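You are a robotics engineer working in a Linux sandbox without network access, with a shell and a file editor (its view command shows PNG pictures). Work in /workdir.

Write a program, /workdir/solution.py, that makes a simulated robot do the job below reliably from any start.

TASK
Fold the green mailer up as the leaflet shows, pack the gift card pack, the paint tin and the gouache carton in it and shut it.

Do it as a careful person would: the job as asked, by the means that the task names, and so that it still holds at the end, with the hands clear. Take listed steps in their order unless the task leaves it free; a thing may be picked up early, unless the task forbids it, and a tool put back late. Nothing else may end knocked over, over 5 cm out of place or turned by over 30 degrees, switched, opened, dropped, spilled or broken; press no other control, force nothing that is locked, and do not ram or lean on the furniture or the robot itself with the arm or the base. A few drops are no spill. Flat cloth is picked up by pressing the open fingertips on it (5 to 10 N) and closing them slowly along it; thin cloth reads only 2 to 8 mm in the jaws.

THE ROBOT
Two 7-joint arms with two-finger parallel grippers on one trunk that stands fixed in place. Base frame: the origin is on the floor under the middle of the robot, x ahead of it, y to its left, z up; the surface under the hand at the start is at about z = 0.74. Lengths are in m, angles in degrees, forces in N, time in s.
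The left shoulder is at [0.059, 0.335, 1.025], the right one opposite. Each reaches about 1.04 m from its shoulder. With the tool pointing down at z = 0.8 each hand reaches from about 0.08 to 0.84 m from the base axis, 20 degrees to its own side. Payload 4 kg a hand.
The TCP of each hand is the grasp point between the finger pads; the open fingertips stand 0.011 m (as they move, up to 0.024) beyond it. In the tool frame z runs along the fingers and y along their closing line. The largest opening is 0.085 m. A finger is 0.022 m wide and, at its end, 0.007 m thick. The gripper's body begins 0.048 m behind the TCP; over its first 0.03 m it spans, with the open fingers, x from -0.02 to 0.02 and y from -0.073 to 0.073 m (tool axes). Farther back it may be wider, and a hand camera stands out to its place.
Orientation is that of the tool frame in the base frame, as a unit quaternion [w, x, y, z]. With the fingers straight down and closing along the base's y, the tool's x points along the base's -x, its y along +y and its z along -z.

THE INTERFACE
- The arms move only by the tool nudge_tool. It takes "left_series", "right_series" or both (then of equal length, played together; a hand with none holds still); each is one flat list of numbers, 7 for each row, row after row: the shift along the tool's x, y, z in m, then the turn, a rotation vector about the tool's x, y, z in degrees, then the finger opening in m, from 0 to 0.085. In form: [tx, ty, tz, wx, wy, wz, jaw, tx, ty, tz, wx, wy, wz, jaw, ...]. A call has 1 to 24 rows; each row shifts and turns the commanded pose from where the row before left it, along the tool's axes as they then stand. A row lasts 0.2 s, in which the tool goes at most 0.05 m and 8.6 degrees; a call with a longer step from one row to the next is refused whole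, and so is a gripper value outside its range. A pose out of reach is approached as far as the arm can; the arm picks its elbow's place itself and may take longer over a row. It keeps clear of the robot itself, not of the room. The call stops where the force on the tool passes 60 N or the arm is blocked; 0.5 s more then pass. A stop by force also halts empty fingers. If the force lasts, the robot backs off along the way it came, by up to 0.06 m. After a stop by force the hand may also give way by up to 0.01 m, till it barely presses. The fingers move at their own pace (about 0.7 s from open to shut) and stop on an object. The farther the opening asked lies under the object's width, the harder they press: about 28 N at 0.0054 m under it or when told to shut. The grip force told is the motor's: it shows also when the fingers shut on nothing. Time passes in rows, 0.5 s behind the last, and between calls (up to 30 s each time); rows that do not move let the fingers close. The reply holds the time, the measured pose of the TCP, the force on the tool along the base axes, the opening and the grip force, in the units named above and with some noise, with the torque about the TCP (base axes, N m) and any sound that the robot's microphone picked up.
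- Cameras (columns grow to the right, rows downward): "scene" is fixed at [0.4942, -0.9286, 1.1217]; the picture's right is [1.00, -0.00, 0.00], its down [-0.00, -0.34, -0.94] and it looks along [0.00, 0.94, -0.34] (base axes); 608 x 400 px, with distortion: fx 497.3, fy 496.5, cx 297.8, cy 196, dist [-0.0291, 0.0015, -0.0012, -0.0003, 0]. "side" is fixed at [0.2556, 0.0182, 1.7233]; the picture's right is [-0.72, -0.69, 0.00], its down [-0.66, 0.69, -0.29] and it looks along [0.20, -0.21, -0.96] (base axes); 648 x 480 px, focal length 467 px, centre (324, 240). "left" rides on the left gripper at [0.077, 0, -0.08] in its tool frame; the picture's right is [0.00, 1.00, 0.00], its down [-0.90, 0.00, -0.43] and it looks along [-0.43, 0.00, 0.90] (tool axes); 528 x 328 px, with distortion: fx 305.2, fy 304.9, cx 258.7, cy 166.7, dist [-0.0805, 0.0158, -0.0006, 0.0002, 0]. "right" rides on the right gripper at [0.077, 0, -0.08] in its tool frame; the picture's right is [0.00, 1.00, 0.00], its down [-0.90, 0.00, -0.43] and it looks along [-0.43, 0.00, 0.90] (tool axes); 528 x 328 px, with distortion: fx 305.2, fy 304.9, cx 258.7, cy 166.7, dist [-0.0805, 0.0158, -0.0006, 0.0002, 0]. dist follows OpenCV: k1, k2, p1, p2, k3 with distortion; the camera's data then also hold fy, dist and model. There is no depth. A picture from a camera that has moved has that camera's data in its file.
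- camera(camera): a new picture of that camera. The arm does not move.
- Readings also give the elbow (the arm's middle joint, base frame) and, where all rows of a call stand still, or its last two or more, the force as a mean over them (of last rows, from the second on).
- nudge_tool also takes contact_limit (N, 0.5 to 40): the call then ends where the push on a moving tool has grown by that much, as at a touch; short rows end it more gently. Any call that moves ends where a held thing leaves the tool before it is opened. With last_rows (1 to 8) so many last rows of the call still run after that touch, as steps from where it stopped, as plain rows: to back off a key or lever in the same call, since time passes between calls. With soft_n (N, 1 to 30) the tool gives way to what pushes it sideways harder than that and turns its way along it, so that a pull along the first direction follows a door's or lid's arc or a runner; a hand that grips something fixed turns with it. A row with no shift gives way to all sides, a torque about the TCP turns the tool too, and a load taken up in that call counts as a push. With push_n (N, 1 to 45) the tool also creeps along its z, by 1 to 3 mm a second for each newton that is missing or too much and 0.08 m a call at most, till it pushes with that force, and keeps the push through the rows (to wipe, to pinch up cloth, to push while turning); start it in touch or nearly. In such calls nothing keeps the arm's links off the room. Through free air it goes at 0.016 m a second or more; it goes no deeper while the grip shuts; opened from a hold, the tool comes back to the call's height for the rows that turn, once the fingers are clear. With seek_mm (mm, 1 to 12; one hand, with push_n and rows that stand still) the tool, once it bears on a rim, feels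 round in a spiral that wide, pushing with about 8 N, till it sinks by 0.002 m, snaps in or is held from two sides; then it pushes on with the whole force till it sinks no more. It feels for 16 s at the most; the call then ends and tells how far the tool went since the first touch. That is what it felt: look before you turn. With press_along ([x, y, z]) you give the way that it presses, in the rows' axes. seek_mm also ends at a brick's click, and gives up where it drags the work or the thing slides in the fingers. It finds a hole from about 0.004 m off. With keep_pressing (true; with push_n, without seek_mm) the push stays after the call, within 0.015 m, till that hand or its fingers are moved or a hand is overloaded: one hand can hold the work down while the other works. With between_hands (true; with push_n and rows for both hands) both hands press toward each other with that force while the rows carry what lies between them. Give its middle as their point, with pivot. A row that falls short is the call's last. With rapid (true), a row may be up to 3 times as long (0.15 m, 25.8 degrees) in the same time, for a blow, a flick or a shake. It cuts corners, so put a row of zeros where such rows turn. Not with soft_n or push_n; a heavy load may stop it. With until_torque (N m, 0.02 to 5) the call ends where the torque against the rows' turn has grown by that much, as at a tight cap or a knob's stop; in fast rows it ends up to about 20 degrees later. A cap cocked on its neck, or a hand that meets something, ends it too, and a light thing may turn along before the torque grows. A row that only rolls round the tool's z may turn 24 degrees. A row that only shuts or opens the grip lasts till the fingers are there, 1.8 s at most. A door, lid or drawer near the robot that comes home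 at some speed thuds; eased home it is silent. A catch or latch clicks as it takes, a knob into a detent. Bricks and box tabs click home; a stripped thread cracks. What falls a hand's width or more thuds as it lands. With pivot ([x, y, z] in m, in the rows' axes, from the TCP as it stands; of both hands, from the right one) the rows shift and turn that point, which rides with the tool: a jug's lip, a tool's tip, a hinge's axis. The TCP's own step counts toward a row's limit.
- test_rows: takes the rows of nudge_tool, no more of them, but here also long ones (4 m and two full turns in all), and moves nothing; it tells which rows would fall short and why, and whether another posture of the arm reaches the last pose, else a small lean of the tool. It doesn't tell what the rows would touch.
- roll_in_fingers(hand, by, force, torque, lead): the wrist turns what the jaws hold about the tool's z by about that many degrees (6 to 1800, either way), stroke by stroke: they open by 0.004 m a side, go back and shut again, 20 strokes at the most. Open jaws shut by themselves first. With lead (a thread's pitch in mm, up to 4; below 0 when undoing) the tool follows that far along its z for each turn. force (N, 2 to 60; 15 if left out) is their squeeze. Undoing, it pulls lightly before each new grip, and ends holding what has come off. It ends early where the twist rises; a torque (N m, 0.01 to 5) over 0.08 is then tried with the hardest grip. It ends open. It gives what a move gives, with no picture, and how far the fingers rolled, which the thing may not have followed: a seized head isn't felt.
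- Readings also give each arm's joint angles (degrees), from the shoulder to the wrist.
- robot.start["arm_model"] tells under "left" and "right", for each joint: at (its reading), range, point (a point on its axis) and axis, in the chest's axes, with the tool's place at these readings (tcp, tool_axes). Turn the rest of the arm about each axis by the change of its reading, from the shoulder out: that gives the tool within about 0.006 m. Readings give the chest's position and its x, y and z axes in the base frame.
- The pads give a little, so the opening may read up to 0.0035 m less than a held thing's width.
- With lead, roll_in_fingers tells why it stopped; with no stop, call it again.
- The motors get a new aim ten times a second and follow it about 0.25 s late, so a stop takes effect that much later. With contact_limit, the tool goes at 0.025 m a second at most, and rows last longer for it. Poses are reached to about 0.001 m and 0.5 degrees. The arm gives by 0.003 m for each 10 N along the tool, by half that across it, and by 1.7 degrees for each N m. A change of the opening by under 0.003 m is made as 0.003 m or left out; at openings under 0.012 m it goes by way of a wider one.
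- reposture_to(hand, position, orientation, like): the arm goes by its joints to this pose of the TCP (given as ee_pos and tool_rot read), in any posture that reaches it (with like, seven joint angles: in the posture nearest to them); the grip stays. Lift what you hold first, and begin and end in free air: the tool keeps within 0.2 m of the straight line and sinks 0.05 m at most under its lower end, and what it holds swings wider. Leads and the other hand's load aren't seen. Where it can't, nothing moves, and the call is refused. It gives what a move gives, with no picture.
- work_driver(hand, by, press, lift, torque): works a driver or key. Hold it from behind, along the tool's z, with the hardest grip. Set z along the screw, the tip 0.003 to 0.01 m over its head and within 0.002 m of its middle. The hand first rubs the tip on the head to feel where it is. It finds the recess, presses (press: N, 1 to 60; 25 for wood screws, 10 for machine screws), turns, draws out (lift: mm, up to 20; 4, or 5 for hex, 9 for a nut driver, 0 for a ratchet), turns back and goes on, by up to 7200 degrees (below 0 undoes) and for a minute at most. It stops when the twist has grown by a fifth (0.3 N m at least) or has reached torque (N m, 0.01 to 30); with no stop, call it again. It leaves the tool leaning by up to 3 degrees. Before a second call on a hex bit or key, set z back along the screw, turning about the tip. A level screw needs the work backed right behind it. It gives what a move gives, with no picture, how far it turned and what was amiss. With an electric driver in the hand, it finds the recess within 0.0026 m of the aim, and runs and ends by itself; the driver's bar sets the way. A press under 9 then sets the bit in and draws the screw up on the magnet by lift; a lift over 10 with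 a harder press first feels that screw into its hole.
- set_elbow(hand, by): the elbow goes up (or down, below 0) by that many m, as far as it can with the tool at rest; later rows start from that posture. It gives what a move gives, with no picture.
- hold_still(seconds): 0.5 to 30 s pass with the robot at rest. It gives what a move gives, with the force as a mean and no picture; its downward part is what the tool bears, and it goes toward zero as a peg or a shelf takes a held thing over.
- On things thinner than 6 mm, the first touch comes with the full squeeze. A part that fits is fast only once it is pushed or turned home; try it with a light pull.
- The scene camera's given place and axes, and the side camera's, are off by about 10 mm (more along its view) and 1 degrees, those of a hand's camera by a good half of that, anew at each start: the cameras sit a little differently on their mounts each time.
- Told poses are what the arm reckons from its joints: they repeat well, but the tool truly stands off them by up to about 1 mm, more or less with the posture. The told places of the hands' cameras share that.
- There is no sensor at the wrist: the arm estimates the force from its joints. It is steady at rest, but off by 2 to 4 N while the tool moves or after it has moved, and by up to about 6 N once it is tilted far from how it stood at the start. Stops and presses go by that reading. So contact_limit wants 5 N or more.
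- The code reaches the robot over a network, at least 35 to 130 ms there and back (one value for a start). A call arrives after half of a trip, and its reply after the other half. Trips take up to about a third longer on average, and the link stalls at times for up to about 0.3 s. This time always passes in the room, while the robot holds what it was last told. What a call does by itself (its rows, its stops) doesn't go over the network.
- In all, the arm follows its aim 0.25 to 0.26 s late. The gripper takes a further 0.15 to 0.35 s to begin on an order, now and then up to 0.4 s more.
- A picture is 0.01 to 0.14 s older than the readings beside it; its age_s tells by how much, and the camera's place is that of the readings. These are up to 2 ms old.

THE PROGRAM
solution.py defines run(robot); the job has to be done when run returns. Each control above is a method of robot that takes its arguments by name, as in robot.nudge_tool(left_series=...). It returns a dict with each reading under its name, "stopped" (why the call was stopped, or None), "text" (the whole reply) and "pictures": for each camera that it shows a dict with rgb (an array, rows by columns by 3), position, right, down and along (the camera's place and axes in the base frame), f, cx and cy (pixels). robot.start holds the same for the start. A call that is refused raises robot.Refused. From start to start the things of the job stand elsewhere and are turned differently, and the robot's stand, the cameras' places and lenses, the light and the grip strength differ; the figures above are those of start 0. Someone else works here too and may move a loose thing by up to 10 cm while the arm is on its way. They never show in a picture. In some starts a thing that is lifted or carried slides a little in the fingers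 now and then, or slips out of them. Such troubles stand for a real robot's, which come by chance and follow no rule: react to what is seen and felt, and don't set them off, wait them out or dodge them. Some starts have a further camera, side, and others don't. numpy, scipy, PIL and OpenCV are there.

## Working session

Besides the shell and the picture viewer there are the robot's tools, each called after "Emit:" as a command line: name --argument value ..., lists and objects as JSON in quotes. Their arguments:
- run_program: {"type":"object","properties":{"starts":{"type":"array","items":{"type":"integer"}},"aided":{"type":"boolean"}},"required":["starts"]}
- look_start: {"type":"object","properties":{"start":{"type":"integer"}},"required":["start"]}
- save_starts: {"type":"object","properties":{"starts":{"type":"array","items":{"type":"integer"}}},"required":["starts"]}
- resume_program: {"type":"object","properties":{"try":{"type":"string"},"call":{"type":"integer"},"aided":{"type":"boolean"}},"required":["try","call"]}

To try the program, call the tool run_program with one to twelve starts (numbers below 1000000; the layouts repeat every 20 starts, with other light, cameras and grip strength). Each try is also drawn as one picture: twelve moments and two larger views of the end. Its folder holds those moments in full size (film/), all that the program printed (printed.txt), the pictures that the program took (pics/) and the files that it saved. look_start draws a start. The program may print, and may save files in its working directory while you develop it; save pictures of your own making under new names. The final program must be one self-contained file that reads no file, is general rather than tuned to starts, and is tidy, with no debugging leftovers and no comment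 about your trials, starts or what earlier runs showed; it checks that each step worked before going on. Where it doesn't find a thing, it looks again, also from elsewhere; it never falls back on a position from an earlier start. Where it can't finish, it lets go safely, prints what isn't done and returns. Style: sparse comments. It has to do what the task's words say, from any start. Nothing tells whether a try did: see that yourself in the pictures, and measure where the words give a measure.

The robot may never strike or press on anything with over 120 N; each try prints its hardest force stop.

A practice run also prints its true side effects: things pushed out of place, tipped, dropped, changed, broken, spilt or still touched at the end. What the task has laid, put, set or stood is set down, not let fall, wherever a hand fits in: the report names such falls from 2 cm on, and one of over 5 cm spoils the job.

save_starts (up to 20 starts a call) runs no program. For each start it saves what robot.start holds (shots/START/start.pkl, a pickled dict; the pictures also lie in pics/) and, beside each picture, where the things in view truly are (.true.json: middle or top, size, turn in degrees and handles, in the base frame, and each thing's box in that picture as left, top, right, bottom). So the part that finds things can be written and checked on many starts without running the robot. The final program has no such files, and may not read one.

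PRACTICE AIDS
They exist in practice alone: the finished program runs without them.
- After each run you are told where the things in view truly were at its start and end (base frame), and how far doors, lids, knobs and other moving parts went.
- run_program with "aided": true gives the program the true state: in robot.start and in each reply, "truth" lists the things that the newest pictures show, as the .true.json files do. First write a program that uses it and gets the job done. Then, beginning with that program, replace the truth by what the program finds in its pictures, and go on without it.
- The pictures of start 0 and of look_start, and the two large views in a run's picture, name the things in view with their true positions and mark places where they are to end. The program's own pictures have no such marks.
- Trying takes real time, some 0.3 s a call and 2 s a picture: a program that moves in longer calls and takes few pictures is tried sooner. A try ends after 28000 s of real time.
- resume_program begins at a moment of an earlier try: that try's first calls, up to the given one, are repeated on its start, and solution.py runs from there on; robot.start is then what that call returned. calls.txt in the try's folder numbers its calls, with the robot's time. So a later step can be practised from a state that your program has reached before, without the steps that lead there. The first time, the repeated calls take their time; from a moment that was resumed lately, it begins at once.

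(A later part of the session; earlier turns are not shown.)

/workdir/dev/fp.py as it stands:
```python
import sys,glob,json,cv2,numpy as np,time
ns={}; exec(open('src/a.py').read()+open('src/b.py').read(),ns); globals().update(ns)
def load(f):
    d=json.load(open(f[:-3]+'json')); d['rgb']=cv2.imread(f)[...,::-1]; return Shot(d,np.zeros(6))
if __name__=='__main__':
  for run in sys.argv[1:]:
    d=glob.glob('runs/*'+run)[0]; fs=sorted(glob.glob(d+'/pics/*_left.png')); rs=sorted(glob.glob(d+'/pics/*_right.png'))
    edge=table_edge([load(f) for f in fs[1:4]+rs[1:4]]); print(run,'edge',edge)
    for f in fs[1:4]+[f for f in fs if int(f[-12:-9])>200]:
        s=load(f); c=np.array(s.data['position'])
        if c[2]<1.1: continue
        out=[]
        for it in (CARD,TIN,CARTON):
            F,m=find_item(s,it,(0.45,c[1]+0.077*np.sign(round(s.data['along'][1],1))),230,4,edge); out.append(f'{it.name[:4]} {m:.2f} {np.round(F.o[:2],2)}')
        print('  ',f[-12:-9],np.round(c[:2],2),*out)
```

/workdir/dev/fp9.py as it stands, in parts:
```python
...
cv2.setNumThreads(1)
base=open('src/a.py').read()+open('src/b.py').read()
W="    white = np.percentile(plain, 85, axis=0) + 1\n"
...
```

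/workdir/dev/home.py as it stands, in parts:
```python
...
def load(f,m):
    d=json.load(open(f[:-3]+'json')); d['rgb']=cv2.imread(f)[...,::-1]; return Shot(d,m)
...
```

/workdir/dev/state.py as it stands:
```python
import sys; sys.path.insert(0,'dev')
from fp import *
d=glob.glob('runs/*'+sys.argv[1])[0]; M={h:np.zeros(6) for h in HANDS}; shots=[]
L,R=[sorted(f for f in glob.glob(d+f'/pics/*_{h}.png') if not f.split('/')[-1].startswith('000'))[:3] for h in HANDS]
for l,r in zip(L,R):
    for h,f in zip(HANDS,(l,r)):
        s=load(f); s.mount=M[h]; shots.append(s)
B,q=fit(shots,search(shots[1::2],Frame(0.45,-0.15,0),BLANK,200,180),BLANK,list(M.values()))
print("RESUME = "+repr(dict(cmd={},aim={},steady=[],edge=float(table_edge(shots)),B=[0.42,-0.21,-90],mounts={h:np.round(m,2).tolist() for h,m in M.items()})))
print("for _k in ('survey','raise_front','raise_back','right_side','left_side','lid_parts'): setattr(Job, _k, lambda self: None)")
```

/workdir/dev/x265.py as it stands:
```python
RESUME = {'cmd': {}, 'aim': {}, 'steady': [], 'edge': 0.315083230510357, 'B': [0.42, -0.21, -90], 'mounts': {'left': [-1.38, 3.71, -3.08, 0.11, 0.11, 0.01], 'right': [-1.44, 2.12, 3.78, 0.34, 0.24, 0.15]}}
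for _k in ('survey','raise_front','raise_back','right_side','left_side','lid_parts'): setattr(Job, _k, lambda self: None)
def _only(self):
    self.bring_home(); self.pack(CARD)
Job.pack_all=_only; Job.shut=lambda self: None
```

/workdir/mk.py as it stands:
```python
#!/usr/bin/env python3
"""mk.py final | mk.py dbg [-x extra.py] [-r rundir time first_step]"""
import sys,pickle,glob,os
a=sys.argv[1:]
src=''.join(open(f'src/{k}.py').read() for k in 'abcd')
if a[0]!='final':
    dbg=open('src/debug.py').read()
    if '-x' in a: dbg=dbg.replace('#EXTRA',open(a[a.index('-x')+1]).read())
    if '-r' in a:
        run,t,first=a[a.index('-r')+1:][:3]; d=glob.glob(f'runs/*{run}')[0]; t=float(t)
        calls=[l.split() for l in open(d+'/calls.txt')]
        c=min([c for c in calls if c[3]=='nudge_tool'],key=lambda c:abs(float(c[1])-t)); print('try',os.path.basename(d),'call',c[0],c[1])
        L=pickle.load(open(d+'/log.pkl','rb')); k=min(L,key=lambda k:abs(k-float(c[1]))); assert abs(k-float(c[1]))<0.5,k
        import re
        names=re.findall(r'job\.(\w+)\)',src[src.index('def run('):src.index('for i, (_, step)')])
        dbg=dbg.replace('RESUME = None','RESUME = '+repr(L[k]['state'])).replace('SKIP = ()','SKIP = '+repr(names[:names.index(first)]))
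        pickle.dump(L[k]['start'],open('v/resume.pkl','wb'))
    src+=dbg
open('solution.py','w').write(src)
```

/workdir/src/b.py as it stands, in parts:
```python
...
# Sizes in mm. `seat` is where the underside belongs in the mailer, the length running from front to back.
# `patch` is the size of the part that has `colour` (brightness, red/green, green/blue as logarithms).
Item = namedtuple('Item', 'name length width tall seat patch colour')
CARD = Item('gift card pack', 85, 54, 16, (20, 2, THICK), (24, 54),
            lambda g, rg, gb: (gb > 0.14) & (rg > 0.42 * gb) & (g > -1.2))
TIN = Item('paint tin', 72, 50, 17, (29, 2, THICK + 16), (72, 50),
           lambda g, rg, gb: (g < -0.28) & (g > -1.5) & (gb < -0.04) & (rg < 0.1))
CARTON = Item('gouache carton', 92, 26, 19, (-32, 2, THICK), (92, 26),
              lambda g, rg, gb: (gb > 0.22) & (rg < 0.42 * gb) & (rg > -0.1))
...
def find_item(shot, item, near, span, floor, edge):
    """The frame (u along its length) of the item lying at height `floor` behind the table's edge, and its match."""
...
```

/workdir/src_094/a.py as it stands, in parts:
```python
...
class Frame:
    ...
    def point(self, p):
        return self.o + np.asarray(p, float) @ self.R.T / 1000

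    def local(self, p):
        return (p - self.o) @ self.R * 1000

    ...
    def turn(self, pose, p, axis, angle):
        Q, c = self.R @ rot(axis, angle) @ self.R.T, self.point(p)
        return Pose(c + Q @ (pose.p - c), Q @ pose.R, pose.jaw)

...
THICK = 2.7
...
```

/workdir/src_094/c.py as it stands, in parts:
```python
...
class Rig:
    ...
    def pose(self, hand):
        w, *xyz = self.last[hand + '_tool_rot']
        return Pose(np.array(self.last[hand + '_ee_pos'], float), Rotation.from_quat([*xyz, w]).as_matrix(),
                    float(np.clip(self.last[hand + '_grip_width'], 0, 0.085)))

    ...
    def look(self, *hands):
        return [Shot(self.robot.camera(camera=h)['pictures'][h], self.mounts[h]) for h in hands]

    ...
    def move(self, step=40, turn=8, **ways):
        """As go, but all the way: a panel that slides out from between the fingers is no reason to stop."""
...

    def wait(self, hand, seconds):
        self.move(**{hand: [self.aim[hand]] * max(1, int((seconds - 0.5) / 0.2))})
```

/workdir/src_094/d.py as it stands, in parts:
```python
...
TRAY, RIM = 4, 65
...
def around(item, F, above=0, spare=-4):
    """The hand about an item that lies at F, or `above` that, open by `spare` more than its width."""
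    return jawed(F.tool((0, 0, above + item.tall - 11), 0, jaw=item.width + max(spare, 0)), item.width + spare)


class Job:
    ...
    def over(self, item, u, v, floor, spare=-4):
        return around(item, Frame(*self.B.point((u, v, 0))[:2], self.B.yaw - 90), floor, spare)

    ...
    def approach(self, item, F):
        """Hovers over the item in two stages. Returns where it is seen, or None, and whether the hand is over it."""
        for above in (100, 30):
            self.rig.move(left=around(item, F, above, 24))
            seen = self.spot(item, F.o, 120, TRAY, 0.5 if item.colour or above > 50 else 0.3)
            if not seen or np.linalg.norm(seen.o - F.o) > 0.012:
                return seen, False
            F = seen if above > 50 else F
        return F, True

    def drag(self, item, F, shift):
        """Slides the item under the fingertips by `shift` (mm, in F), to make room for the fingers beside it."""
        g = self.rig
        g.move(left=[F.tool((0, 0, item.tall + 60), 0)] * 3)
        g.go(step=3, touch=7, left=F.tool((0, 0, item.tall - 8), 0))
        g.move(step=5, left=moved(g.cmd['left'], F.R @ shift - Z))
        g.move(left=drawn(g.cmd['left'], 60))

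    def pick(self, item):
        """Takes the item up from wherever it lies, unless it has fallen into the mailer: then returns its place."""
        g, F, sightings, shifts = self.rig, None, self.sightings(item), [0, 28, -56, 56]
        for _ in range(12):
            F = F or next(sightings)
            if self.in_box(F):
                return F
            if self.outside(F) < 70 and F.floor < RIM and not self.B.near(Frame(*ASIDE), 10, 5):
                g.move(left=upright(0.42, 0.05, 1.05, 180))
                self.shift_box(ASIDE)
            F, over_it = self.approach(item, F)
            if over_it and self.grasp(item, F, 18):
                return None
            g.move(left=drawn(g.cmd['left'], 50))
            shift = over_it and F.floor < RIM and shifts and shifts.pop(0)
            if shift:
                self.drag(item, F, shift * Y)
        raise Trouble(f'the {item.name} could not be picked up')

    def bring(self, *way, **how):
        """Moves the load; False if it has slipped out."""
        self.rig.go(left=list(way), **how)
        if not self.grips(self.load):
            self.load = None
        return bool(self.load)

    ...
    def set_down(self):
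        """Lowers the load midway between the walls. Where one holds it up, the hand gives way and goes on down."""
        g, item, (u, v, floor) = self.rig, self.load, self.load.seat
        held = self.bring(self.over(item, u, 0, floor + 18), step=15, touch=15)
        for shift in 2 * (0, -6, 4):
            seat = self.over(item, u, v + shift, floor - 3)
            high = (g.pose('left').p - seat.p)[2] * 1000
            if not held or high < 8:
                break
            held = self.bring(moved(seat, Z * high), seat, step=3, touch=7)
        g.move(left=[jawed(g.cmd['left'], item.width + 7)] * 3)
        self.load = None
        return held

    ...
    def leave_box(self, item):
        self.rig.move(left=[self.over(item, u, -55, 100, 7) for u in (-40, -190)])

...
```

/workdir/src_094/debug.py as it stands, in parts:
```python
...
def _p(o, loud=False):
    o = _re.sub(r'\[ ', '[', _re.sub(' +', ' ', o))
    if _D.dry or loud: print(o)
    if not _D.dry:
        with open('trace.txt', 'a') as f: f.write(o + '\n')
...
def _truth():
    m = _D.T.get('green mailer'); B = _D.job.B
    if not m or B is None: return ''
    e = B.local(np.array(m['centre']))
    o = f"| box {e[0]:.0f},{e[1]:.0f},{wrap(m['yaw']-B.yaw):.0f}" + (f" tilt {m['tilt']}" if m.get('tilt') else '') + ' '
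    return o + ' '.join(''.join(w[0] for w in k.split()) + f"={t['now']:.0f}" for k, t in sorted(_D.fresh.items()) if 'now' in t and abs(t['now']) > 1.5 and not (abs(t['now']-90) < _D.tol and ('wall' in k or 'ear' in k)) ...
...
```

```bash
cd /workdir && grep -v "floor 65\|FIT" runs/096_start265/trace.txt | sed -e 's/ goua.*//' -e 's/gift card pack//' | cut -c1-190 | sed -n 4,75p
```

```text
 ITEM sightings:999  floor 4 match 0.81 at [0.474 0.167] -110 truth-fit [3.8 -0.2 20. ] 1 tilt 12
[6] t=468.3 approach:1031 | l [-379 53 109] w=78.0 gift [-374 52 24] -19 12 pain [-422 -2 12] 14 0
 ITEM approach:1032  floor 4 match 0.86 at [0.475 0.167] -110 truth-fit [4.3 -1.6 20. ] 1 tilt 12
[8] t=469.8 approach:1031 | l [-379 54 39] w=78.0 gift [-374 52 24] -19 12 pain [-422 -2 12] 14 0
 ITEM approach:1032  floor 4 match 0.70 at [0.474 0.172] -114 truth-fit [7.9 1.9 20. ] 5 tilt 12
[10] t=472.3 grasp:1016 | l [-379 55 20] e=[-2 0 11] T=[0.06 0.22 0.01] w=72.0 gift [-374 52 24] -19 12 pain [-422 -2 12] 14 0
[11] t=473.4 pick:1059 | l [-379 55 70] w=72.0 gift [-374 52 24] -19 12 pain [-422 -2 12] 14 0
[12] t=474.7 approach:1031 | l [-378 54 109] w=78.0 gift [-374 52 24] -19 12 pain [-422 -2 12] 14 0
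 ITEM approach:1032  floor 4 match 0.86 at [0.475 0.167] -110 truth-fit [4.3 -1.6 20. ] 1 tilt 12
[14] t=476.3 approach:1031 | l [-377 55 38] w=78.0 gift [-374 52 24] -19 12 pain [-422 -2 12] 14 0
 ITEM approach:1032  floor 4 match 0.70 at [0.474 0.172] -114 truth-fit [7.9 1.9 20. ] 5 tilt 12
[16] t=478.7 grasp:1016 | l [-377 55 20] e=[0 0 11] T=[0.21 0.07 -0.09] w=72.3 gift [-374 52 24] -19 12 pain [-422 -2 12] 14 0
[17] t=479.9 pick:1059 | l [-377 55 70] w=72.0 gift [-374 52 24] -19 12 pain [-422 -2 12] 14 0
[18] t=481.5 drag:1041 | l [-378 55 80] w=0.0 gift [-374 52 24] -19 12 pain [-422 -2 12] 14 0
[19] t=485.7 drag:1042 | l [-378 55 32] e=[-1 0 20] w=0.0 gift [-374 53 24] -17 11 pain [-422 -2 12] 14 0
[20] t=487.5 drag:1043 | l [-368 81 31] w=0.0 gift [-374 55 17] -18 6 pain [-422 -2 12] 14 0
[21] t=488.4 drag:1044 | l [-368 81 91] w=0.0 gift [-374 55 17] -18 6 pain [-422 -2 12] 14 0
[22] t=489.7 approach:1031 | l [-377 55 109] w=78.5 gift [-374 55 17] -18 6 pain [-422 -2 12] 14 0
 ITEM approach:1032  floor 4 match 0.90 at [0.475 0.167] -106 truth-fit [3.4 1. 13. ] -2 tilt 6
[24] t=491.4 approach:1031 | l [-376 55 39] w=78.5 gift [-374 55 17] -18 6 pain [-422 -2 12] 14 0
 ITEM approach:1032  floor 4 match 0.90 at [0.477 0.169] -106 truth-fit [5.2 -0.1 13. ] -2 tilt 6
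[26] t=493.8 grasp:1016 | l [-377 55 20] e=[1 0 11] T=[0.21 0.13 0.05] w=72.8 gift [-374 55 17] -18 6 pain [-422 -2 12] 14 0
[27] t=494.8 pick:1059 | l [-377 55 70] w=72.3 gift [-374 55 17] -18 6 pain [-422 -2 12] 14 0
[28] t=496.0 drag:1041 | l [-378 55 80] w=0.0 gift [-374 55 17] -18 6 pain [-422 -2 12] 14 0
[29] t=500.7 drag:1042 | l [-378 54 25] e=[-1 -1 13] w=0.0 gift [-374 54 17] -18 6 pain [-422 -2 12] 14 0
[30] t=503.7 drag:1043 | l [-393 1 24] w=0.0 gift [-375 53 17] -18 6 pain [-423 -2 12] 13 0
[31] t=504.8 drag:1044 | l [-393 0 84] w=0.0 gift [-375 53 17] -18 6 pain [-423 -2 12] 13 0
[32] t=506.2 approach:1031 | l [-377 55 109] w=78.5 gift [-375 53 17] -18 6 pain [-423 -2 12] 13 0
 ITEM approach:1032  floor 4 match 0.90 at [0.474 0.167] -106 truth-fit [2.5 0.2 13. ] -2 tilt 6
[34] t=507.9 approach:1031 | l [-377 53 39] w=78.5 gift [-375 53 17] -18 6 pain [-423 -2 12] 13 0
 ITEM approach:1032  floor 4 match 0.89 at [0.474 0.17 ] -108 truth-fit [5.4 1.2 13. ] 0 tilt 6
[36] t=510.3 grasp:1016 | l [-377 54 20] e=[0 1 11] T=[0.19 0.15 -0.16] w=72.8 gift [-375 53 17] -18 6 pain [-423 -2 12] 13 0
[37] t=511.3 pick:1059 | l [-377 54 70] w=72.3 gift [-375 53 17] -18 6 pain [-423 -2 12] 13 0
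[38] t=512.5 drag:1041 | l [-378 53 79] w=0.0 gift [-375 53 17] -18 6 pain [-423 -2 12] 13 0
[39] t=517.2 drag:1042 | l [-377 53 25] e=[0 0 13] w=0.0 gift [-375 53 17] -18 6 pain [-423 -2 12] 13 0
[40] t=520.2 drag:1043 | l [-362 108 26] w=0.0 gift [-362 100 19] -18 0 pain [-423 -2 12] 13 0
[41] t=521.1 drag:1044 | l [-363 107 84] w=0.0 gift [-362 100 19] -18 0 pain [-423 -2 12] 13 0
[42] t=522.3 approach:1031 | l [-378 54 109] w=78.5 gift [-362 100 19] -18 0 pain [-423 -2 12] 13 0
 ITEM approach:1032  floor 4 match 0.92 at [0.523 0.155] -108 truth-fit [4.3 -1.8 15. ] 0 tilt 0
[44] t=524.0 pick:1059 | l [-378 54 159] w=78.5 gift [-362 100 19] -18 0 pain [-423 -2 12] 13 0
[45] t=525.1 approach:1031 | l [-366 103 109] w=78.5 gift [-362 100 19] -18 0 pain [-423 -2 12] 13 0
 ITEM approach:1032  floor 4 match 0.92 at [0.52 0.155] -108 truth-fit [3.3 1.1 15. ] 0 tilt 0
[47] t=526.7 approach:1031 | l [-366 100 39] w=78.5 gift [-362 100 19] -18 0 pain [-423 -2 12] 13 0
 ITEM approach:1032  floor 4 match 0.87 at [0.523 0.157] -108 truth-fit [5.7 -1.3 15. ] 0 tilt 0
[49] t=529.2 grasp:1016 | l [-366 100 9] w=72.3 gift [-362 100 19] -18 0 pain [-423 -2 12] 13 0
[50] t=531.0 grasp:1021 | l [-366 100 10] w=54.1 gift [-363 99 19] -18 0 pain [-425 -5 12] 13 0
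[51] t=531.9 bring_over:1079 | l [-366 100 44] w=54.1 gift [-363 99 53] -18 0 pain [-425 -5 12] 13 0
[52] t=534.7 bring_over:1079 | l [-191 -45 50] w=54.1 gift [-191 -48 59] -90 0 pain [-425 -5 12] 13 0
[54] t=537.1 bring_over:1082 | l [20 0 84] w=54.1 gift [19 -4 94] -90 1 pain [-425 -5 12] 13 0
[56] t=540.2 set_down:1097 | l [20 0 26] w=54.1 gift [19 -3 35] -90 0 pain [-425 -5 12] 13 0
[57] t=542.5 set_down:1103 | l [20 1 4] w=54.1 gift [19 -2 13] -90 0 pain [-425 -5 12] 13 0
[58] t=544.1 set_down:1104 | l [20 1 6] w=61.1 gift [20 -2 11] -90 0 pain [-425 -5 12] 13 0
[59] t=545.2 look_in:1112 | l [19 2 82] w=61.1 gift [20 -2 11] -90 0 pain [-425 -5 12] 13 0
[60] t=546.2 look_in:1114 | l [20 -30 105] w=61.1 gift [20 -2 11] -90 0 pain [-425 -5 12] 13 0
 ITEM look_in:1115  floor 2.7 match 0.87 at [0.419 -0.23 ] -178 truth-fit [1. -0.5 8.3] -2 tilt 0
[62] t=549.3 leave_box:1119 | l [-190 -54 105] w=61.1 | box 3,1,0 llw=96 rlw=98
END | box 3,1,0 llw=96 rlw=98 gift [20 -2 11] -90 0 pain [-425 -5 12] 13 0
```

```bash
cd /workdir && python3 - <<'E'
s=open('src/d.py').read()
s=s.replace("F.R @ shift - Z))","F.R @ shift - 2.5 * Z))")
s=s.replace('''    def pick(self, item):
''','''    def way_out(self, item, F):
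        """The sideways shift (mm) that takes the item, and the fingers beside it, clear of the other goods."""
        self.rig.move(left=[around(item, F, 100, 24)] * 2)
        shot, taken = self.rig.look('left')[0], np.zeros((0, 3))
        for other in (TIN, CARTON):
            G, match = find_item(shot, other, F.o, 100, TRAY, self.edge)
            if other.name != item.name and match > 0.45:
                dots = np.mgrid[-0.5:0.5:19j, -0.5:0.5:11j, :1].reshape(3, -1).T * (other.length, other.width, 0)
                taken = np.vstack([taken, F.local(G.point(dots))])
        u, v, _ = taken[np.abs(taken[:, 0]) < item.length / 2].T
        room = item.width / 2 + 24 * (np.abs(u) < 18)
        return min(range(-50, 51, 10), key=lambda shift: (np.abs(v - shift) < room).sum() + abs(shift) / 20)

    def pick(self, item):
''')
s=s.replace("shift = over_it and F.floor < RIM and shifts and shifts.pop(0)","shift = over_it and F.floor < RIM and (self.way_out(item, F) or shifts and shifts.pop(0))")
s=s.replace("        for _ in range(12):\n            F = F or next(sightings)","        for _ in range(16):\n            F = F or next(sightings)")
open('src/d.py','w').write(s)
E
cat >> dev/x265.py <<'E'
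_wo=Job.way_out
def _spy_wo(self,*a):
    r=_wo(self,*a); _p(f'WAYOUT {r}'); return r
Job.way_out=_spy_wo
E
./mk.py dbg -x dev/x265.py
cat > dev/tr.sh <<'E'
#!/bin/bash
grep -E "WAYOUT|DROP|grasp|drag:.*[34] |set_down|reseat|END|NOTE" $1/trace.txt | sed -e 's/ T=\[[^]]*\]//' -e 's/ t=[0-9.]*//' | cut -c1-${2:-150}
E
chmod +x dev/tr.sh
```

```text
(no output)
```

Emit:
resume_program --try "095_start265" --call 231 --aided true

```text
start 265: the program ran to its end; ended at 529 s after 50 calls; force stops 0; side effects: none; picture: runs/097_start265/film.png
truly, at the start (base frame, m): green mailer middle [0.522, -0.192, 0.741], turned -134.0 degrees; gift card pack middle [0.507, 0.229, 0.752], turned -81.0 degrees; green mailer inside top [0.525, -0.194, 0.743], turned -134.0 degrees; paint tin middle [0.418, 0.212, 0.752], turned -76.0 degrees; gouache carton middle [0.588, 0.245, 0.753], turned -77.0 degrees; goods tray middle [0.502, 0.228, 0.745], turned -79.0 degrees; green mailer right outer wall middle [0.44, -0.278, 0.741], turned to -0.0 degrees (shut 90.0, open 0.0); green mailer back wall middle [0.585, -0.251, 0.741], turned to -0.0 degrees (shut 90.0, open 0.0); green mailer front wall middle [0.461, -0.133, 0.741], turned to 0.0 degrees (shut 90.0, open 0.0); green mailer right back ear middle [0.508, -0.328, 0.741], turned to 0.0 degrees (shut 90.0, open 0.0); green mailer right front ear middle [0.387, -0.212, 0.741], turned to -0.0 degrees (shut 90.0, open 0.0); green mailer right wall top middle [0.416, -0.304, 0.741], turned to 0.0 degrees (shut 90.0, open 0.0); green mailer right inner wall middle [0.392, -0.329, 0.741], turned to 0.0 degrees (shut 90.0, open 0.0); green mailer left outer wall middle [0.605, -0.105, 0.741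], turned to -0.0 degrees (shut 90.0, open 0.0); green mailer left back ear middle [0.658, -0.171, 0.741], turned to 0.0 degrees (shut 90.0, open 0.0); green mailer left front ear middle [0.536, -0.055, 0.741], turned to -0.0 degrees (shut 90.0, open 0.0)
truly, at the end (base frame, m): green mailer middle [0.421, -0.213, 0.741], turned -90.0 degrees; gift card pack middle [0.419, -0.232, 0.751], turned -180.0 degrees; green mailer inside top [0.425, -0.213, 0.743], turned -90.0 degrees; paint tin middle [0.417, 0.213, 0.752], turned -76.0 degrees; gouache carton middle [0.587, 0.245, 0.753], turned -77.0 degrees; green mailer left wall top middle [0.421, -0.128, 0.805], turned to 87.8 degrees (shut 90.0, open 0.0); green mailer left outer wall middle [0.421, -0.125, 0.773], turned to 89.6 degrees (shut 90.0, open 0.0); green mailer right wall top middle [0.421, -0.299, 0.804], turned to 91.9 degrees (shut 90.0, open 0.0); green mailer left inner wall middle [0.421, -0.132, 0.774], turned to 91.5 degrees (shut 90.0, open 0.0); green mailer right lid wing middle [0.48, -0.287, 0.862], turned to 97.9 degrees (shut 90.0, open 0.0); green mailer left lid wing middle [0.48, -0.139, 0.862], turned to 95.9 degrees (shut 90.0, open 0.0); green mailer left back ear middle [0.451, -0.128, 0.771], turned to 89.5 degrees (shut 90.0, open 0.0); green mailer right outer wall middle [0.421, -0.302, 0.773], turned to 89.6 degrees (shut 90.0, open 0.0); green mailer right inner wall middle [0.421, -0.295, 0.773], turned to 87.5 degrees (shut 90.0, open 0.0); green mailer front wall middle [0.367, -0.213, 0.773], turned to 90.0 degrees (shut 90.0, open 0.0); green mailer tuck flap middle [0.516, -0.213, 0.922], turned to 49.6 degrees (shut 90.0, open 0.0)
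truly, parts that move: green mailer right outer wall turns from 90 (shut) to 0 (open) degrees: -0 at the start, -0 to 89.6 on the way, 89.6 at the end; green mailer back wall turns from 90 (shut) to 0 (open) degrees: -0 at the start, -0 to 90.4 on the way, 90.4 at the end; green mailer front wall turns from 90 (shut) to 0 (open) degrees: 0 at the start, 0 to 90 on the way, 90 at the end; green mailer right back ear turns from 90 (shut) to 0 (open) degrees: 0 at the start, 0 to 0 on the way, 0 at the end; green mailer right front ear turns from 90 (shut) to 0 (open) degrees: -0 at the start, -0 to -0 on the way, -0 at the end; green mailer right wall top turns from 90 (shut) to 0 (open) degrees: 0 at the start, 0 to 91.9 on the way, 91.9 at the end; green mailer right inner wall turns from 90 (shut) to 0 (open) degrees: 0 at the start, 0 to 87.5 on the way, 87.5 at the end; green mailer left outer wall turns from 90 (shut) to 0 (open) degrees: -0 at the start, -0 to 89.6 on the way, 89.6 at the end
The mailer is folded, packed and shut.
END | box 3,1,0 llw=96 l=-30 rlw=98 tf=50 gift [22 -1 11] -90 0 pain [-423 -3 12] 14 0 goua [-455 167 13] 13 0
```

```bash
cd /workdir && dev/tr.sh $(ls -d runs/*_start265 | tail -1) 120
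```

```text
[10] grasp:1016 | l [-379 55 20] e=[-1 0 11] w=72.3 gift [-374 52 24] -19 12 pain [-422 -1 12] 14 0 goua [-455 168 13] 1
WAYOUT 30
[14] drag:1041 | l [-378 54 79] w=0.0 gift [-374 52 24] -19 12 pain [-422 -1 12] 14 0 goua [-455 168 13] 13 0
[15] drag:1042 | l [-377 55 32] e=[0 0 20] w=0.0 gift [-373 54 24] -17 11 pain [-422 -1 12] 14 0 goua [-455 168 13] 13 0
[16] drag:1043 | l [-367 83 30] w=0.0 gift [-374 54 17] -18 6 pain [-422 -1 12] 14 0 goua [-455 168 13] 13 0
[17] drag:1044 | l [-368 82 90] w=0.0 gift [-374 54 17] -18 6 pain [-422 -1 12] 14 0 goua [-455 168 13] 13 0
[22] grasp:1016 | l [-378 55 20] e=[0 0 11] w=72.8 gift [-374 54 17] -18 6 pain [-422 -1 12] 14 0 goua [-455 168 13] 13 
WAYOUT 30
[26] drag:1041 | l [-378 54 80] w=0.0 gift [-374 54 17] -18 6 pain [-422 -1 12] 14 0 goua [-455 168 13] 13 0
[27] drag:1042 | l [-378 54 25] e=[-1 -1 13] w=0.0 gift [-374 54 17] -18 6 pain [-422 -1 12] 14 0 goua [-455 168 13] 13 
[28] drag:1043 | l [-367 85 26] e=[2 2 4] F=[-1 -1 9] w=0.0 gift [-365 81 19] -18 0 pain [-422 -1 12] 14 0 goua [-454 16
[29] drag:1044 | l [-369 83 84] w=0.0 gift [-366 80 18] -18 7 pain [-422 -1 12] 14 0 goua [-454 169 13] 13 0
[37] grasp:1016 | l [-369 82 10] w=72.8 gift [-366 80 18] -18 7 pain [-422 -1 12] 14 0 goua [-454 169 13] 13 0
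[38] grasp:1021 | l [-369 82 11] w=54.3 gift [-367 82 18] -16 7 pain [-423 -3 12] 14 0 goua [-455 167 13] 13 0
[44] set_down:1110 | l [21 1 26] w=54.3 gift [20 -1 34] -90 7 pain [-423 -3 12] 14 0 goua [-455 167 13] 13 0
[45] set_down:1116 | l [21 3 8] e=[1 1 3] w=54.3 gift [21 0 16] -90 6 pain [-423 -3 12] 14 0 goua [-455 167 13] 13 0
[46] set_down:1117 | l [20 2 6] w=61.6 gift [22 -1 11] -90 0 pain [-423 -3 12] 14 0 goua [-455 167 13] 13 0
END | box 3,1,0 llw=96 l=-30 rlw=98 tf=50 gift [22 -1 11] -90 0 pain [-423 -3 12] 14 0 goua [-455 167 13] 13 0
```

```bash
cd /workdir && awk '$4=="camera"{printf "%s ",$1}' runs/095_start258/calls.txt | tail -c 130; echo; python3 dev/state.py 095_start258 > dev/s258.py; cat dev/s258.py > dev/x258.py; echo "Job.shut=lambda self: None" >> dev/x258.py; ./mk.py dbg -x dev/x258.py
```

```text
5 26 29 30 58 192 194 195 197 201 203 205 210 212 218 222 224 226 231 233 244 248 250 252 257 259 270 273 275 278 299 300 304 305 
```

Emit:
resume_program --try "095_start258" --call 198 --aided true

```text
start 258: the program ran to its end; ended at 605 s after 110 calls; force stops 1, the hardest at 60 N; side effects: none; picture: runs/098_start258/film.png
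truly, at the start (base frame, m): green mailer middle [0.416, -0.098, 0.741], turned -71.0 degrees; gift card pack middle [0.486, 0.291, 0.752], turned -78.0 degrees; green mailer inside top [0.42, -0.096, 0.743], turned -71.0 degrees; paint tin middle [0.398, 0.269, 0.752], turned -73.0 degrees; gouache carton middle [0.566, 0.311, 0.753], turned -74.0 degrees; goods tray middle [0.481, 0.29, 0.745], turned -76.0 degrees; green mailer right back ear middle [0.531, -0.173, 0.741], turned to 0.0 degrees (shut 90.0, open 0.0); green mailer back wall middle [0.497, -0.07, 0.741], turned to -0.0 degrees (shut 90.0, open 0.0); green mailer right outer wall middle [0.455, -0.211, 0.741], turned to -0.0 degrees (shut 90.0, open 0.0); green mailer right lid wing middle [0.609, -0.137, 0.741], turned to 0.0 degrees (shut 90.0, open 0.0); green mailer right wall top middle [0.466, -0.244, 0.741], turned to 0.0 degrees (shut 90.0, open 0.0); green mailer lid middle [0.576, -0.042, 0.741], turned to -0.0 degrees (shut 90.0, open 0.0); green mailer right inner wall middle [0.478, -0.276, 0.741], turned to 0.0 degrees (shut 90.0, open 0.0); green mailer right front ear middle [0.372, -0.228, 0.741], turned to -0.0 degrees (shut 90.0, open 0.0); green mailer front wall middle [0.335, -0.125, 0.741], turned to 0.0 degrees (shut 90.0, open 0.0); green mailer tuck flap middle [0.652, -0.016, 0.741], turned to -0.0 degrees (shut 90.0, open 0.0)
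truly, at the end (base frame, m): green mailer middle [0.42, -0.212, 0.742], turned -90.0 degrees; gift card pack middle [0.421, -0.233, 0.751], turned 180.0 degrees; green mailer inside top [0.424, -0.212, 0.743], turned -90.0 degrees; paint tin middle [0.427, -0.238, 0.767], turned -180.0 degrees; gouache carton middle [0.419, -0.177, 0.752], turned -180.0 degrees; green mailer left wall top middle [0.419, -0.127, 0.804], turned to 94.9 degrees (shut 90.0, open 0.0); green mailer left front ear middle [0.389, -0.127, 0.772], turned to 89.5 degrees (shut 90.0, open 0.0); green mailer right wall top middle [0.42, -0.298, 0.804], turned to 92.2 degrees (shut 90.0, open 0.0); green mailer left outer wall middle [0.419, -0.124, 0.773], turned to 89.6 degrees (shut 90.0, open 0.0); green mailer right lid wing middle [0.48, -0.286, 0.862], turned to 97.7 degrees (shut 90.0, open 0.0); green mailer left inner wall middle [0.419, -0.13, 0.773], turned to 85.5 degrees (shut 90.0, open 0.0); green mailer left lid wing middle [0.479, -0.138, 0.862], turned to 97.8 degrees (shut 90.0, open 0.0); green mailer right front ear middle [0.39, -0.298, 0.772], turned to 89.5 degrees (shut 90.0, open 0.0); green mailer left back ear middle [0.449, -0.127, 0.771], turned to 89.5 degrees (shut 90.0, open 0.0); green mailer right outer wall middle [0.42, -0.301, 0.773], turned to 89.6 degrees (shut 90.0, open 0.0); green mailer right inner wall middle [0.42, -0.294, 0.773], turned to 87.1 degrees (shut 90.0, open 0.0)
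truly, parts that move: green mailer right back ear turns from 90 (shut) to 0 (open) degrees: 0 at the start, -76.2 to 152.3 on the way, 89.5 at the end; green mailer back wall turns from 90 (shut) to 0 (open) degrees: -0 at the start, -0 to 161.8 on the way, 90.3 at the end; green mailer right outer wall turns from 90 (shut) to 0 (open) degrees: -0 at the start, -0 to 90.4 on the way, 89.6 at the end; green mailer right lid wing turns from 90 (shut) to 0 (open) degrees: 0 at the start, 0 to 172 on the way, 97.7 at the end; green mailer right wall top turns from 90 (shut) to 0 (open) degrees: 0 at the start, 0 to 99.2 on the way, 92.2 at the end; green mailer lid turns from 90 (shut) to 0 (open) degrees: -0 at the start, -59.9 to 10.3 on the way, -30.1 at the end; green mailer right inner wall turns from 90 (shut) to 0 (open) degrees: 0 at the start, 0 to 109.6 on the way, 87.1 at the end; green mailer right front ear turns from 90 (shut) to 0 (open) degrees: -0 at the start, -0 to 160.7 on the way, 89.5 at the end
The mailer is folded, packed and shut.
END | box 2,-0,0 liw=86 llw=98 lwt=95 rlw=98 gift [23 1 11] -90 0 pain [28 7 27] -90 0 goua [-33 -1 12] -90 0
```

```bash
cd /workdir && grep -E "grasp:1021|set_down|NOTE" $(ls -d runs/*_start258 | tail -1)/trace.txt | sed -e 's/ t=[0-9.]*//' | cut -c1-170
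```

```text
[12] grasp:1021 | l [-501 66 8] w=54.0 gift [-500 66 12] 12 0 pain [-479 -22 12] 17 0 goua [-521 146 13] 16 0
[18] set_down:1110 | l [21 -1 26] w=54.0 gift [21 -1 30] -90 0 pain [-479 -22 12] 17 0 goua [-521 146 13] 16 0
[19] set_down:1116 | l [22 1 7] w=54.0 gift [21 1 11] -90 0 pain [-479 -22 12] 17 0 goua [-521 146 13] 16 0
[20] set_down:1117 | l [22 1 8] w=61.2 gift [24 1 11] -90 0 pain [-479 -22 12] 17 0 goua [-521 146 13] 16 0
[33] grasp:1021 | l [-478 -22 9] w=49.9 gift [24 1 11] -90 0 pain [-479 -21 12] 17 0 goua [-521 146 13] 16 0
[39] set_down:1110 | l [30 -1 43] w=49.9 gift [24 1 11] -90 0 pain [30 0 39] -90 1 goua [-521 146 13] 16 0
[40] set_down:1116 | l [32 1 31] e=[3 -1 9] w=49.9 gift [24 1 11] -90 0 pain [31 3 28] -90 0 goua [-521 146 13] 16 0
[41] set_down:1116 | l [28 -4 31] e=[-1 0 9] w=49.9 gift [24 1 11] -90 0 pain [27 -3 28] -90 0 goua [-521 146 13] 16 0
[42] set_down:1116 | l [29 6 31] e=[0 0 9] w=49.9 gift [24 1 11] -90 0 pain [29 7 28] -90 0 goua [-521 146 13] 16 0
[43] set_down:1116 | l [29 1 31] e=[0 -1 9] w=49.9 gift [24 1 11] -90 0 pain [28 2 28] -90 0 goua [-521 146 13] 16 0
[44] set_down:1116 | l [29 -4 31] e=[0 0 9] w=49.9 gift [24 1 11] -90 0 pain [29 -3 28] -90 0 goua [-521 146 13] 16 0
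[45] set_down:1116 | l [29 6 31] e=[0 0 9] w=49.9 gift [24 1 11] -90 0 pain [29 7 28] -90 0 goua [-521 146 13] 16 0
[46] set_down:1117 | l [29 6 32] w=57.1 gift [24 1 11] -90 0 pain [29 7 27] -90 0 goua [-521 146 13] 16 0
[59] grasp:1021 | l [-522 145 17] e=[-1 -1 3] w=25.7 gift [24 1 11] -90 0 pain [29 7 27] -90 0 goua [-521 146 14] 16 0
[65] set_down:1110 | l [-33 0 28] w=25.7 gift [24 1 11] -90 0 pain [29 7 27] -90 0 goua [-33 -2 25] -90 1
 NOTE 66 ['stopped in row 6 (left hand): the force on the tool passed its limit at 60 N (the readings are from after the stop); the commanded pose is now the mea']
[66] set_down:1116 | l [-33 2 21] e=[-1 0 14] w=21.1 gift [24 1 11] -90 0 pain [29 7 27] -90 0 goua [-33 0 12] -90 0
[67] set_down:1117 | l [-33 2 22] w=33.1 gift [24 1 11] -90 0 pain [29 7 27] -90 0 goua [-33 0 12] -90 0
```

```bash
cd /workdir && d=$(ls -d runs/*_start258 | tail -1); grep -v "floor 65" $d/trace.txt | sed -n '/^\[5[5-9]\]/,$p' | sed -e 's/gift \[.*goua/goua/' | cut -c1-170; python3 - <<'E'
import pickle,glob,numpy as np
d=sorted(glob.glob('runs/*_start258'))[-1]
L=pickle.load(open(d+'/log.pkl','rb'))
for k in sorted(L)[-9:-2]:
    s=L[k]['start']; print(k,np.round(s['left_ee_pos'],4),s['left_contact_force'],s['left_ft_torque'],s['left_grip_width'],s['left_joint angles'],s['left_elbow'])
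    if s['stopped']: print('   ',s['stopped'][:400])
E
ls $d/pics | grep png | tail -6 | tr '\n' ' '
```

```text
[56] t=520.5 approach:1031 | l [-522 146 45] e=[0 -1 3] w=50.4 goua [-521 146 13] 16 0
 ITEM approach:1032 gouache carton floor 4 match 0.86 at [0.566 0.31 ] -74 truth-fit [-1.1 -0.2 9. ] 0 tilt 0
[58] t=523.1 grasp:1016 | l [-523 146 15] e=[-1 -1 3] w=44.4 goua [-521 146 13] 16 0
[59] t=524.8 grasp:1021 | l [-522 145 17] e=[-1 -1 3] w=25.7 goua [-521 146 14] 16 0
[60] t=525.6 bring_over:1092 | l [-523 145 53] e=[-1 -1 3] w=25.7 goua [-521 146 49] 16 0
[61] t=529.0 bring_over:1092 | l [-190 -46 54] w=25.7 goua [-191 -48 50] -90 1
 FIT bring_over:1094 share 0.86 shift [0.8 0.9] 0.0 truth-fit [3.2 -0.9] -0.0
[63] t=531.3 bring_over:1095 | l [-32 0 88] w=25.7 goua [-33 -2 84] -90 1
 FIT bring_over:1097 share 0.74 shift [-0.4 1.7] -0.1 truth-fit [4.4 -1.7] 0.1
[65] t=534.4 set_down:1110 | l [-33 0 28] w=25.7 goua [-33 -2 25] -90 1
 NOTE 66 ['stopped in row 6 (left hand): the force on the tool passed its limit at 60 N (the readings are from after the stop); the commanded pose is now the mea']
[66] t=536.1 set_down:1116 | l [-33 2 21] e=[-1 0 14] w=21.1 goua [-33 0 12] -90 0
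[67] t=537.7 set_down:1117 | l [-33 2 22] w=33.1 goua [-33 0 12] -90 0
[68] t=538.7 look_in:1125 | l [-33 1 76] w=33.1 goua [-33 0 12] -90 0
[69] t=539.9 look_in:1127 | l [-32 -31 108] w=33.1 goua [-33 0 12] -90 0
 ITEM look_in:1128 gouache carton floor 2.7 match 0.83 at [0.424 -0.176] -180 truth-fit [3.5 0.5 9.3] 0 tilt 0
[71] t=541.8 reseat:1143 | l [-34 3 87] w=38.4 goua [-33 0 12] -90 0
[72] t=545.6 grasp:1016 | l [-34 3 21] e=[0 0 10] T=[-0.03 -0.48 0.13] w=38.4 goua [-34 0 13] -90 0
[73] t=546.7 reseat:1147 | l [-34 3 81] w=38.4 goua [-34 0 13] -90 0
[74] t=547.9 drag:1041 | l [-33 3 82] w=0.0 goua [-34 0 13] -90 0
[75] t=553.0 drag:1042 | l [-33 4 21] e=[0 0 8] w=0.0 goua [-34 0 12] -90 0
[76] t=553.8 drag:1043 | l [-32 3 21] e=[0 0 3] w=0.0 goua [-33 0 12] -90 0
[77] t=554.8 drag:1044 | l [-32 1 79] w=0.0 goua [-33 0 13] -90 0
[78] t=556.6 leave_box:1132 | l [-190 -56 109] w=32.9 | box 3,-0,0 liw=86 llw=98 lwt=95 rlw=98
[79] t=557.7 bring_home:972 | r [150 -60 174] w=85.0 | box 3,-0,0 liw=86 llw=98 lwt=95 rlw=98
 FIT bring_home:974 share 0.85 shift [0.6 0.8] -0.1 truth-fit [2.4 -0.8] 0.1
[81] t=558.6 look_in:1125 | l [-190 -56 108] w=32.9 goua [-33 0 13] -90 0
[82] t=560.8 look_in:1127 | l [-32 -31 108] w=32.9 goua [-33 0 13] -90 0
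 ITEM look_in:1128 gouache carton floor 2.7 match 0.81 at [0.424 -0.176] -178 truth-fit [3.5 0.4 10.3] -2 tilt 0
[84] t=562.7 reseat:1143 | l [-34 3 88] w=37.9 goua [-33 0 13] -90 0
[85] t=566.7 grasp:1016 | l [-33 3 21] e=[0 -1 10] T=[-0.29 -0.08 0.13] w=37.9 goua [-33 -1 12] -90 0
[86] t=567.7 reseat:1147 | l [-34 3 81] w=37.9 goua [-33 -1 12] -90 0
[87] t=568.9 drag:1041 | l [-34 4 81] w=0.0 goua [-33 -1 12] -90 0
[88] t=573.9 drag:1042 | l [-34 4 22] e=[0 1 8] w=0.0 goua [-33 -1 12] -90 0
[89] t=574.7 drag:1043 | l [-33 3 21] w=0.0 goua [-32 -1 12] -90 0
[90] t=575.8 drag:1044 | l [-33 2 79] w=0.0 goua [-32 -1 12] -90 0
[91] t=577.6 leave_box:1132 | l [-191 -54 108] F=[5 -2 0] w=32.9 | box 3,-0,0 liw=86 llw=98 rlw=98
[92] t=578.6 bring_home:972 | r [150 -60 174] w=85.0 | box 3,-0,0 liw=86 llw=98 rlw=98
 FIT bring_home:974 share 0.85 shift [0.2 0.8] -0.0 truth-fit [2.8 -0.8] 0.0
[94] t=579.6 look_in:1125 | l [-190 -54 108] w=32.9 goua [-32 -1 12] -90 0
[95] t=581.8 look_in:1127 | l [-32 -30 107] w=32.9 goua [-32 -1 12] -90 0
 ITEM look_in:1128 gouache carton floor 2.7 match 0.77 at [0.424 -0.178] -178 truth-fit [4.5 -0.2 9.3] -2 tilt 0
[97] t=583.6 reseat:1143 | l [-32 4 88] w=37.9 goua [-32 -1 12] -90 0
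[98] t=587.6 grasp:1016 | l [-32 4 20] e=[0 0 9] T=[-0.51 -0.42 0.13] w=37.9 goua [-33 -1 13] -90 0
[99] t=588.6 reseat:1147 | l [-33 3 79] w=37.9 goua [-33 -1 13] -90 0
[100] t=589.8 drag:1041 | l [-32 3 82] w=0.0 goua [-33 -1 13] -90 0
[101] t=594.9 drag:1042 | l [-32 4 21] e=[0 0 8] w=0.0 goua [-33 -1 12] -90 0
[102] t=595.7 drag:1043 | l [-32 4 21] w=0.0 goua [-33 -1 12] -90 0
[103] t=596.8 drag:1044 | l [-33 2 79] w=0.0 goua [-33 -1 12] -90 0
[104] t=598.5 leave_box:1132 | l [-190 -55 109] w=32.9 | box 2,-0,0 liw=86 llw=98 lwt=95 rlw=98
[105] t=599.6 bring_home:972 | r [150 -60 174] w=85.0 | box 2,-0,0 liw=86 llw=98 lwt=95 rlw=98
 FIT bring_home:974 share 0.86 shift [-0.1 0.6] 0.0 truth-fit [2.1 -0.6] -0.0
[107] t=600.5 look_in:1125 | l [-190 -55 109] w=32.9 goua [-33 -1 12] -90 0
[108] t=602.7 look_in:1127 | l [-32 -31 108] w=32.9 goua [-33 -1 12] -90 0
 ITEM look_in:1128 gouache carton floor 2.7 match 0.79 at [0.422 -0.176] -180 truth-fit [3. 0.5 9.3] 0 tilt 0
[110] t=604.9 leave_box:1132 | l [-190 -55 109] w=32.9 | box 2,-0,0 liw=86 llw=98 lwt=95 rlw=98
END | box 2,-0,0 liw=86 llw=98 lwt=95 rlw=98 goua [-33 -1 12] -90 0
589.8 [ 0.4234 -0.1775  0.846 ] [-1.0, -2.8, -1.4] [0.19, -0.54, -0.34] 0.0 [39.3, 57.9, -36.7, 59.6, 32.0, 71.3, 107.5] [0.338, 0.111, 1.252]
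594.9 [ 0.4236 -0.1777  0.7855] [-1.1, -2.1, 0.6] [0.34, -0.35, -0.08] 0.0 [39.5, 62.0, -35.0, 62.5, 33.8, 64.6, 106.1] [0.3501, 0.1001, 1.225]
    stopped in row 22 (left hand): the force on the tool changed by as much as was asked; the commanded pose now lies on the row's line, as far along as the tool got
595.7 [ 0.4236 -0.178   0.7854] [0.3, -3.0, 1.6] [0.33, -0.3, -0.16] 0.0 [39.4, 61.9, -35.0, 62.8, 33.9, 64.3, 105.9] [0.3489, 0.1001, 1.226]
596.8 [ 0.4223 -0.1771  0.8435] [-0.6, -2.3, -2.4] [0.34, -0.26, -0.24] 0.0 [39.3, 57.8, -36.5, 60.1, 31.9, 70.8, 107.4] [0.3379, 0.111, 1.252]
598.5 [ 0.3648 -0.0195  0.8727] [-2.2, -2.9, -0.6] [0.25, -0.59, -0.02] 0.0329 [22.9, 38.5, -40.9, 97.0, 29.5, 55.5, 105.4] [0.3009, 0.2359, 1.3571]
599.6 [ 0.3649 -0.02    0.8722] [-1.8, -3.0, -3.0] [0.38, -0.54, 0.0] 0.0329 [23.1, 38.8, -40.8, 96.7, 29.5, 55.9, 105.4] [0.302, 0.234, 1.3552]
600.5 [ 0.3649 -0.02    0.8722] [-1.7, -3.1, -2.6] [0.39, -0.52, 0.01] 0.0329 [23.1, 38.8, -40.8, 96.7, 29.5, 55.9, 105.4] [0.3021, 0.234, 1.3559]
321_right.png 324_left.png 335_right.png 338_left.png 349_right.png 352_left.png 
```

```bash
cd /workdir && python3 - <<'E'
s=open('src/b.py').read()
s=s.replace("""# `patch` is the size of the part that has `colour` (brightness, red/green, green/blue as logarithms).
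Item = namedtuple('Item', 'name length width tall seat patch colour')""","""# There the hand leans to the right by `lean` degrees, which keeps its knuckles off the side walls.
# `patch` is the size of the part that has `colour` (brightness, red/green, green/blue as logarithms).
Item = namedtuple('Item', 'name length width tall seat lean patch colour')""")
s=s.replace("(20, 2, THICK), (24, 54)","(20, 2, THICK), -3, (24, 54)").replace("(29, 2, THICK + 16), (72, 50)","(29, 2, THICK + 16), -2, (72, 50)").replace("(-32, 2, THICK), (92, 26)","(-32, 2, THICK), 6, (92, 26)")
open('src/b.py','w').write(s)
s=open('src/c.py').read()
s=s.replace('''    def wait(self, hand, seconds):''','''    def hover(self, hand, *way):
        """Moves to rest in free air. There the hand stands where it is told to, so `cmd` is set right by it."""
        self.move(**{hand: [*way, way[-1], way[-1]]})
        self.cmd[hand] = self.pose(hand)._replace(jaw=way[-1].jaw)

    def wait(self, hand, seconds):''')
open('src/c.py','w').write(s)
s=open('src/d.py').read()
s=s.replace("            self.rig.move(left=around(item, F, above, 24))\n","            self.rig.hover('left', around(item, F, above, 24))\n")
s=s.replace("        self.rig.move(left=[around(item, F, 100, 24)] * 2)\n","        self.rig.hover('left', around(item, F, 100, 24))\n")
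s=s.replace("        self.rig.move(left=[self.over(item, u, -55, 100, 7) for u in (-40, -190)])","        self.rig.hover('left', *[self.over(item, u, -55, 100, 7) for u in (-40, -190)])")
old=s[s.index("        held = self.bring(self.over(item, u, 0, floor + 18)"):s.index("            high = (g.pose('left').p - seat.p)")]
s=s.replace(old,'''
        def leaning(v, z):
            return self.B.turn(self.over(item, u, v, z), (u, v, z), Y, item.lean)

        held = self.bring(leaning(0, floor + 18), step=15, touch=15)
        for shift in 2 * (0, -6, 4):
            seat = leaning(v + shift, floor - 3)
''')
open('src/d.py','w').write(s)
E
cat dev/s258.py > dev/x258.py; cat >> dev/x258.py <<'E'
Job.shut=lambda self: None
_sd=Job.set_down
def _spy_sd(self):
    r=_sd(self); _p('set_down done '+_truth()); return r
Job.set_down=_spy_sd
E
./mk.py dbg -x dev/x258.py
```

```text
(no output)
```

Emit:
resume_program --try "095_start258" --call 198 --aided true

```text
start 258: the program ran to its end; ended at 536 s after 66 calls; force stops 0; side effects: none; picture: runs/099_start258/film.png
truly, at the start (base frame, m): green mailer middle [0.416, -0.098, 0.741], turned -71.0 degrees; gift card pack middle [0.486, 0.291, 0.752], turned -78.0 degrees; green mailer inside top [0.42, -0.096, 0.743], turned -71.0 degrees; paint tin middle [0.398, 0.269, 0.752], turned -73.0 degrees; gouache carton middle [0.566, 0.311, 0.753], turned -74.0 degrees; goods tray middle [0.481, 0.29, 0.745], turned -76.0 degrees; green mailer right back ear middle [0.531, -0.173, 0.741], turned to 0.0 degrees (shut 90.0, open 0.0); green mailer back wall middle [0.497, -0.07, 0.741], turned to -0.0 degrees (shut 90.0, open 0.0); green mailer right outer wall middle [0.455, -0.211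, 0.741], turned to -0.0 degrees (shut 90.0, open 0.0); green mailer right lid wing middle [0.609, -0.137, 0.741], turned to 0.0 degrees (shut 90.0, open 0.0); green mailer right wall top middle [0.466, -0.244, 0.741], turned to 0.0 degrees (shut 90.0, open 0.0); green mailer lid middle [0.576, -0.042, 0.741], turned to -0.0 degrees (shut 90.0, open 0.0); green mailer right inner wall middle [0.478, -0.276, 0.741], turned to 0.0 degrees (shut 90.0, open 0.0); green mailer right front ear middle [0.372, -0.228, 0.741], turned to -0.0 degrees (shut 90.0, open 0.0); green mailer front wall middle [0.335, -0.125, 0.741], turned to 0.0 degrees (shut 90.0, open 0.0); green mailer tuck flap middle [0.652, -0.016, 0.741], turned to -0.0 degrees (shut 90.0, open 0.0)
truly, at the end (base frame, m): green mailer middle [0.42, -0.21, 0.741], turned -90.0 degrees; gift card pack middle [0.421, -0.23, 0.751], turned 180.0 degrees; green mailer inside top [0.424, -0.21, 0.743], turned -90.0 degrees; paint tin middle [0.424, -0.239, 0.767], turned -180.0 degrees; gouache carton middle [0.423, -0.18, 0.752], turned -180.0 degrees; green mailer left wall top middle [0.42, -0.124, 0.804], turned to 92.9 degrees (shut 90.0, open 0.0); green mailer right wall top middle [0.42, -0.295, 0.804], turned to 92.2 degrees (shut 90.0, open 0.0); green mailer left outer wall middle [0.42, -0.121, 0.773], turned to 89.6 degrees (shut 90.0, open 0.0); green mailer left inner wall middle [0.42, -0.128, 0.773], turned to 86.5 degrees (shut 90.0, open 0.0); green mailer right lid wing middle [0.48, -0.284, 0.862], turned to 97.8 degrees (shut 90.0, open 0.0); green mailer left lid wing middle [0.48, -0.136, 0.862], turned to 97.9 degrees (shut 90.0, open 0.0); green mailer left back ear middle [0.45,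 -0.125, 0.771], turned to 89.5 degrees (shut 90.0, open 0.0); green mailer right outer wall middle [0.42, -0.298, 0.773], turned to 89.6 degrees (shut 90.0, open 0.0); green mailer right inner wall middle [0.42, -0.291, 0.773], turned to 87.1 degrees (shut 90.0, open 0.0); green mailer front wall middle [0.366, -0.21, 0.773], turned to 90.1 degrees (shut 90.0, open 0.0); green mailer tuck flap middle [0.516, -0.21, 0.921], turned to 50.4 degrees (shut 90.0, open 0.0)
truly, parts that move: green mailer right back ear turns from 90 (shut) to 0 (open) degrees: 0 at the start, 0 to 0 on the way, 0 at the end; green mailer back wall turns from 90 (shut) to 0 (open) degrees: -0 at the start, -0 to 90.3 on the way, 90.3 at the end; green mailer right outer wall turns from 90 (shut) to 0 (open) degrees: -0 at the start, -0 to 89.6 on the way, 89.6 at the end; green mailer right lid wing turns from 90 (shut) to 0 (open) degrees: 0 at the start, 0 to 97.8 on the way, 97.8 at the end; green mailer right wall top turns from 90 (shut) to 0 (open) degrees: 0 at the start, 0 to 92.2 on the way, 92.2 at the end; green mailer lid turns from 90 (shut) to 0 (open) degrees: -0 at the start, -30.1 to -0 on the way, -30.1 at the end; green mailer right inner wall turns from 90 (shut) to 0 (open) degrees: 0 at the start, 0 to 87.1 on the way, 87.1 at the end; green mailer right front ear turns from 90 (shut) to 0 (open) degrees: -0 at the start, -0 to -0 on the way, -0 at the end
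The mailer is folded, packed and shut.
END | box 0,0,0 llw=98 l=-30 rlw=98 tf=50 gift [20 1 11] -90 0 pain [29 4 27] -90 0 goua [-30 3 12] -90 0
```

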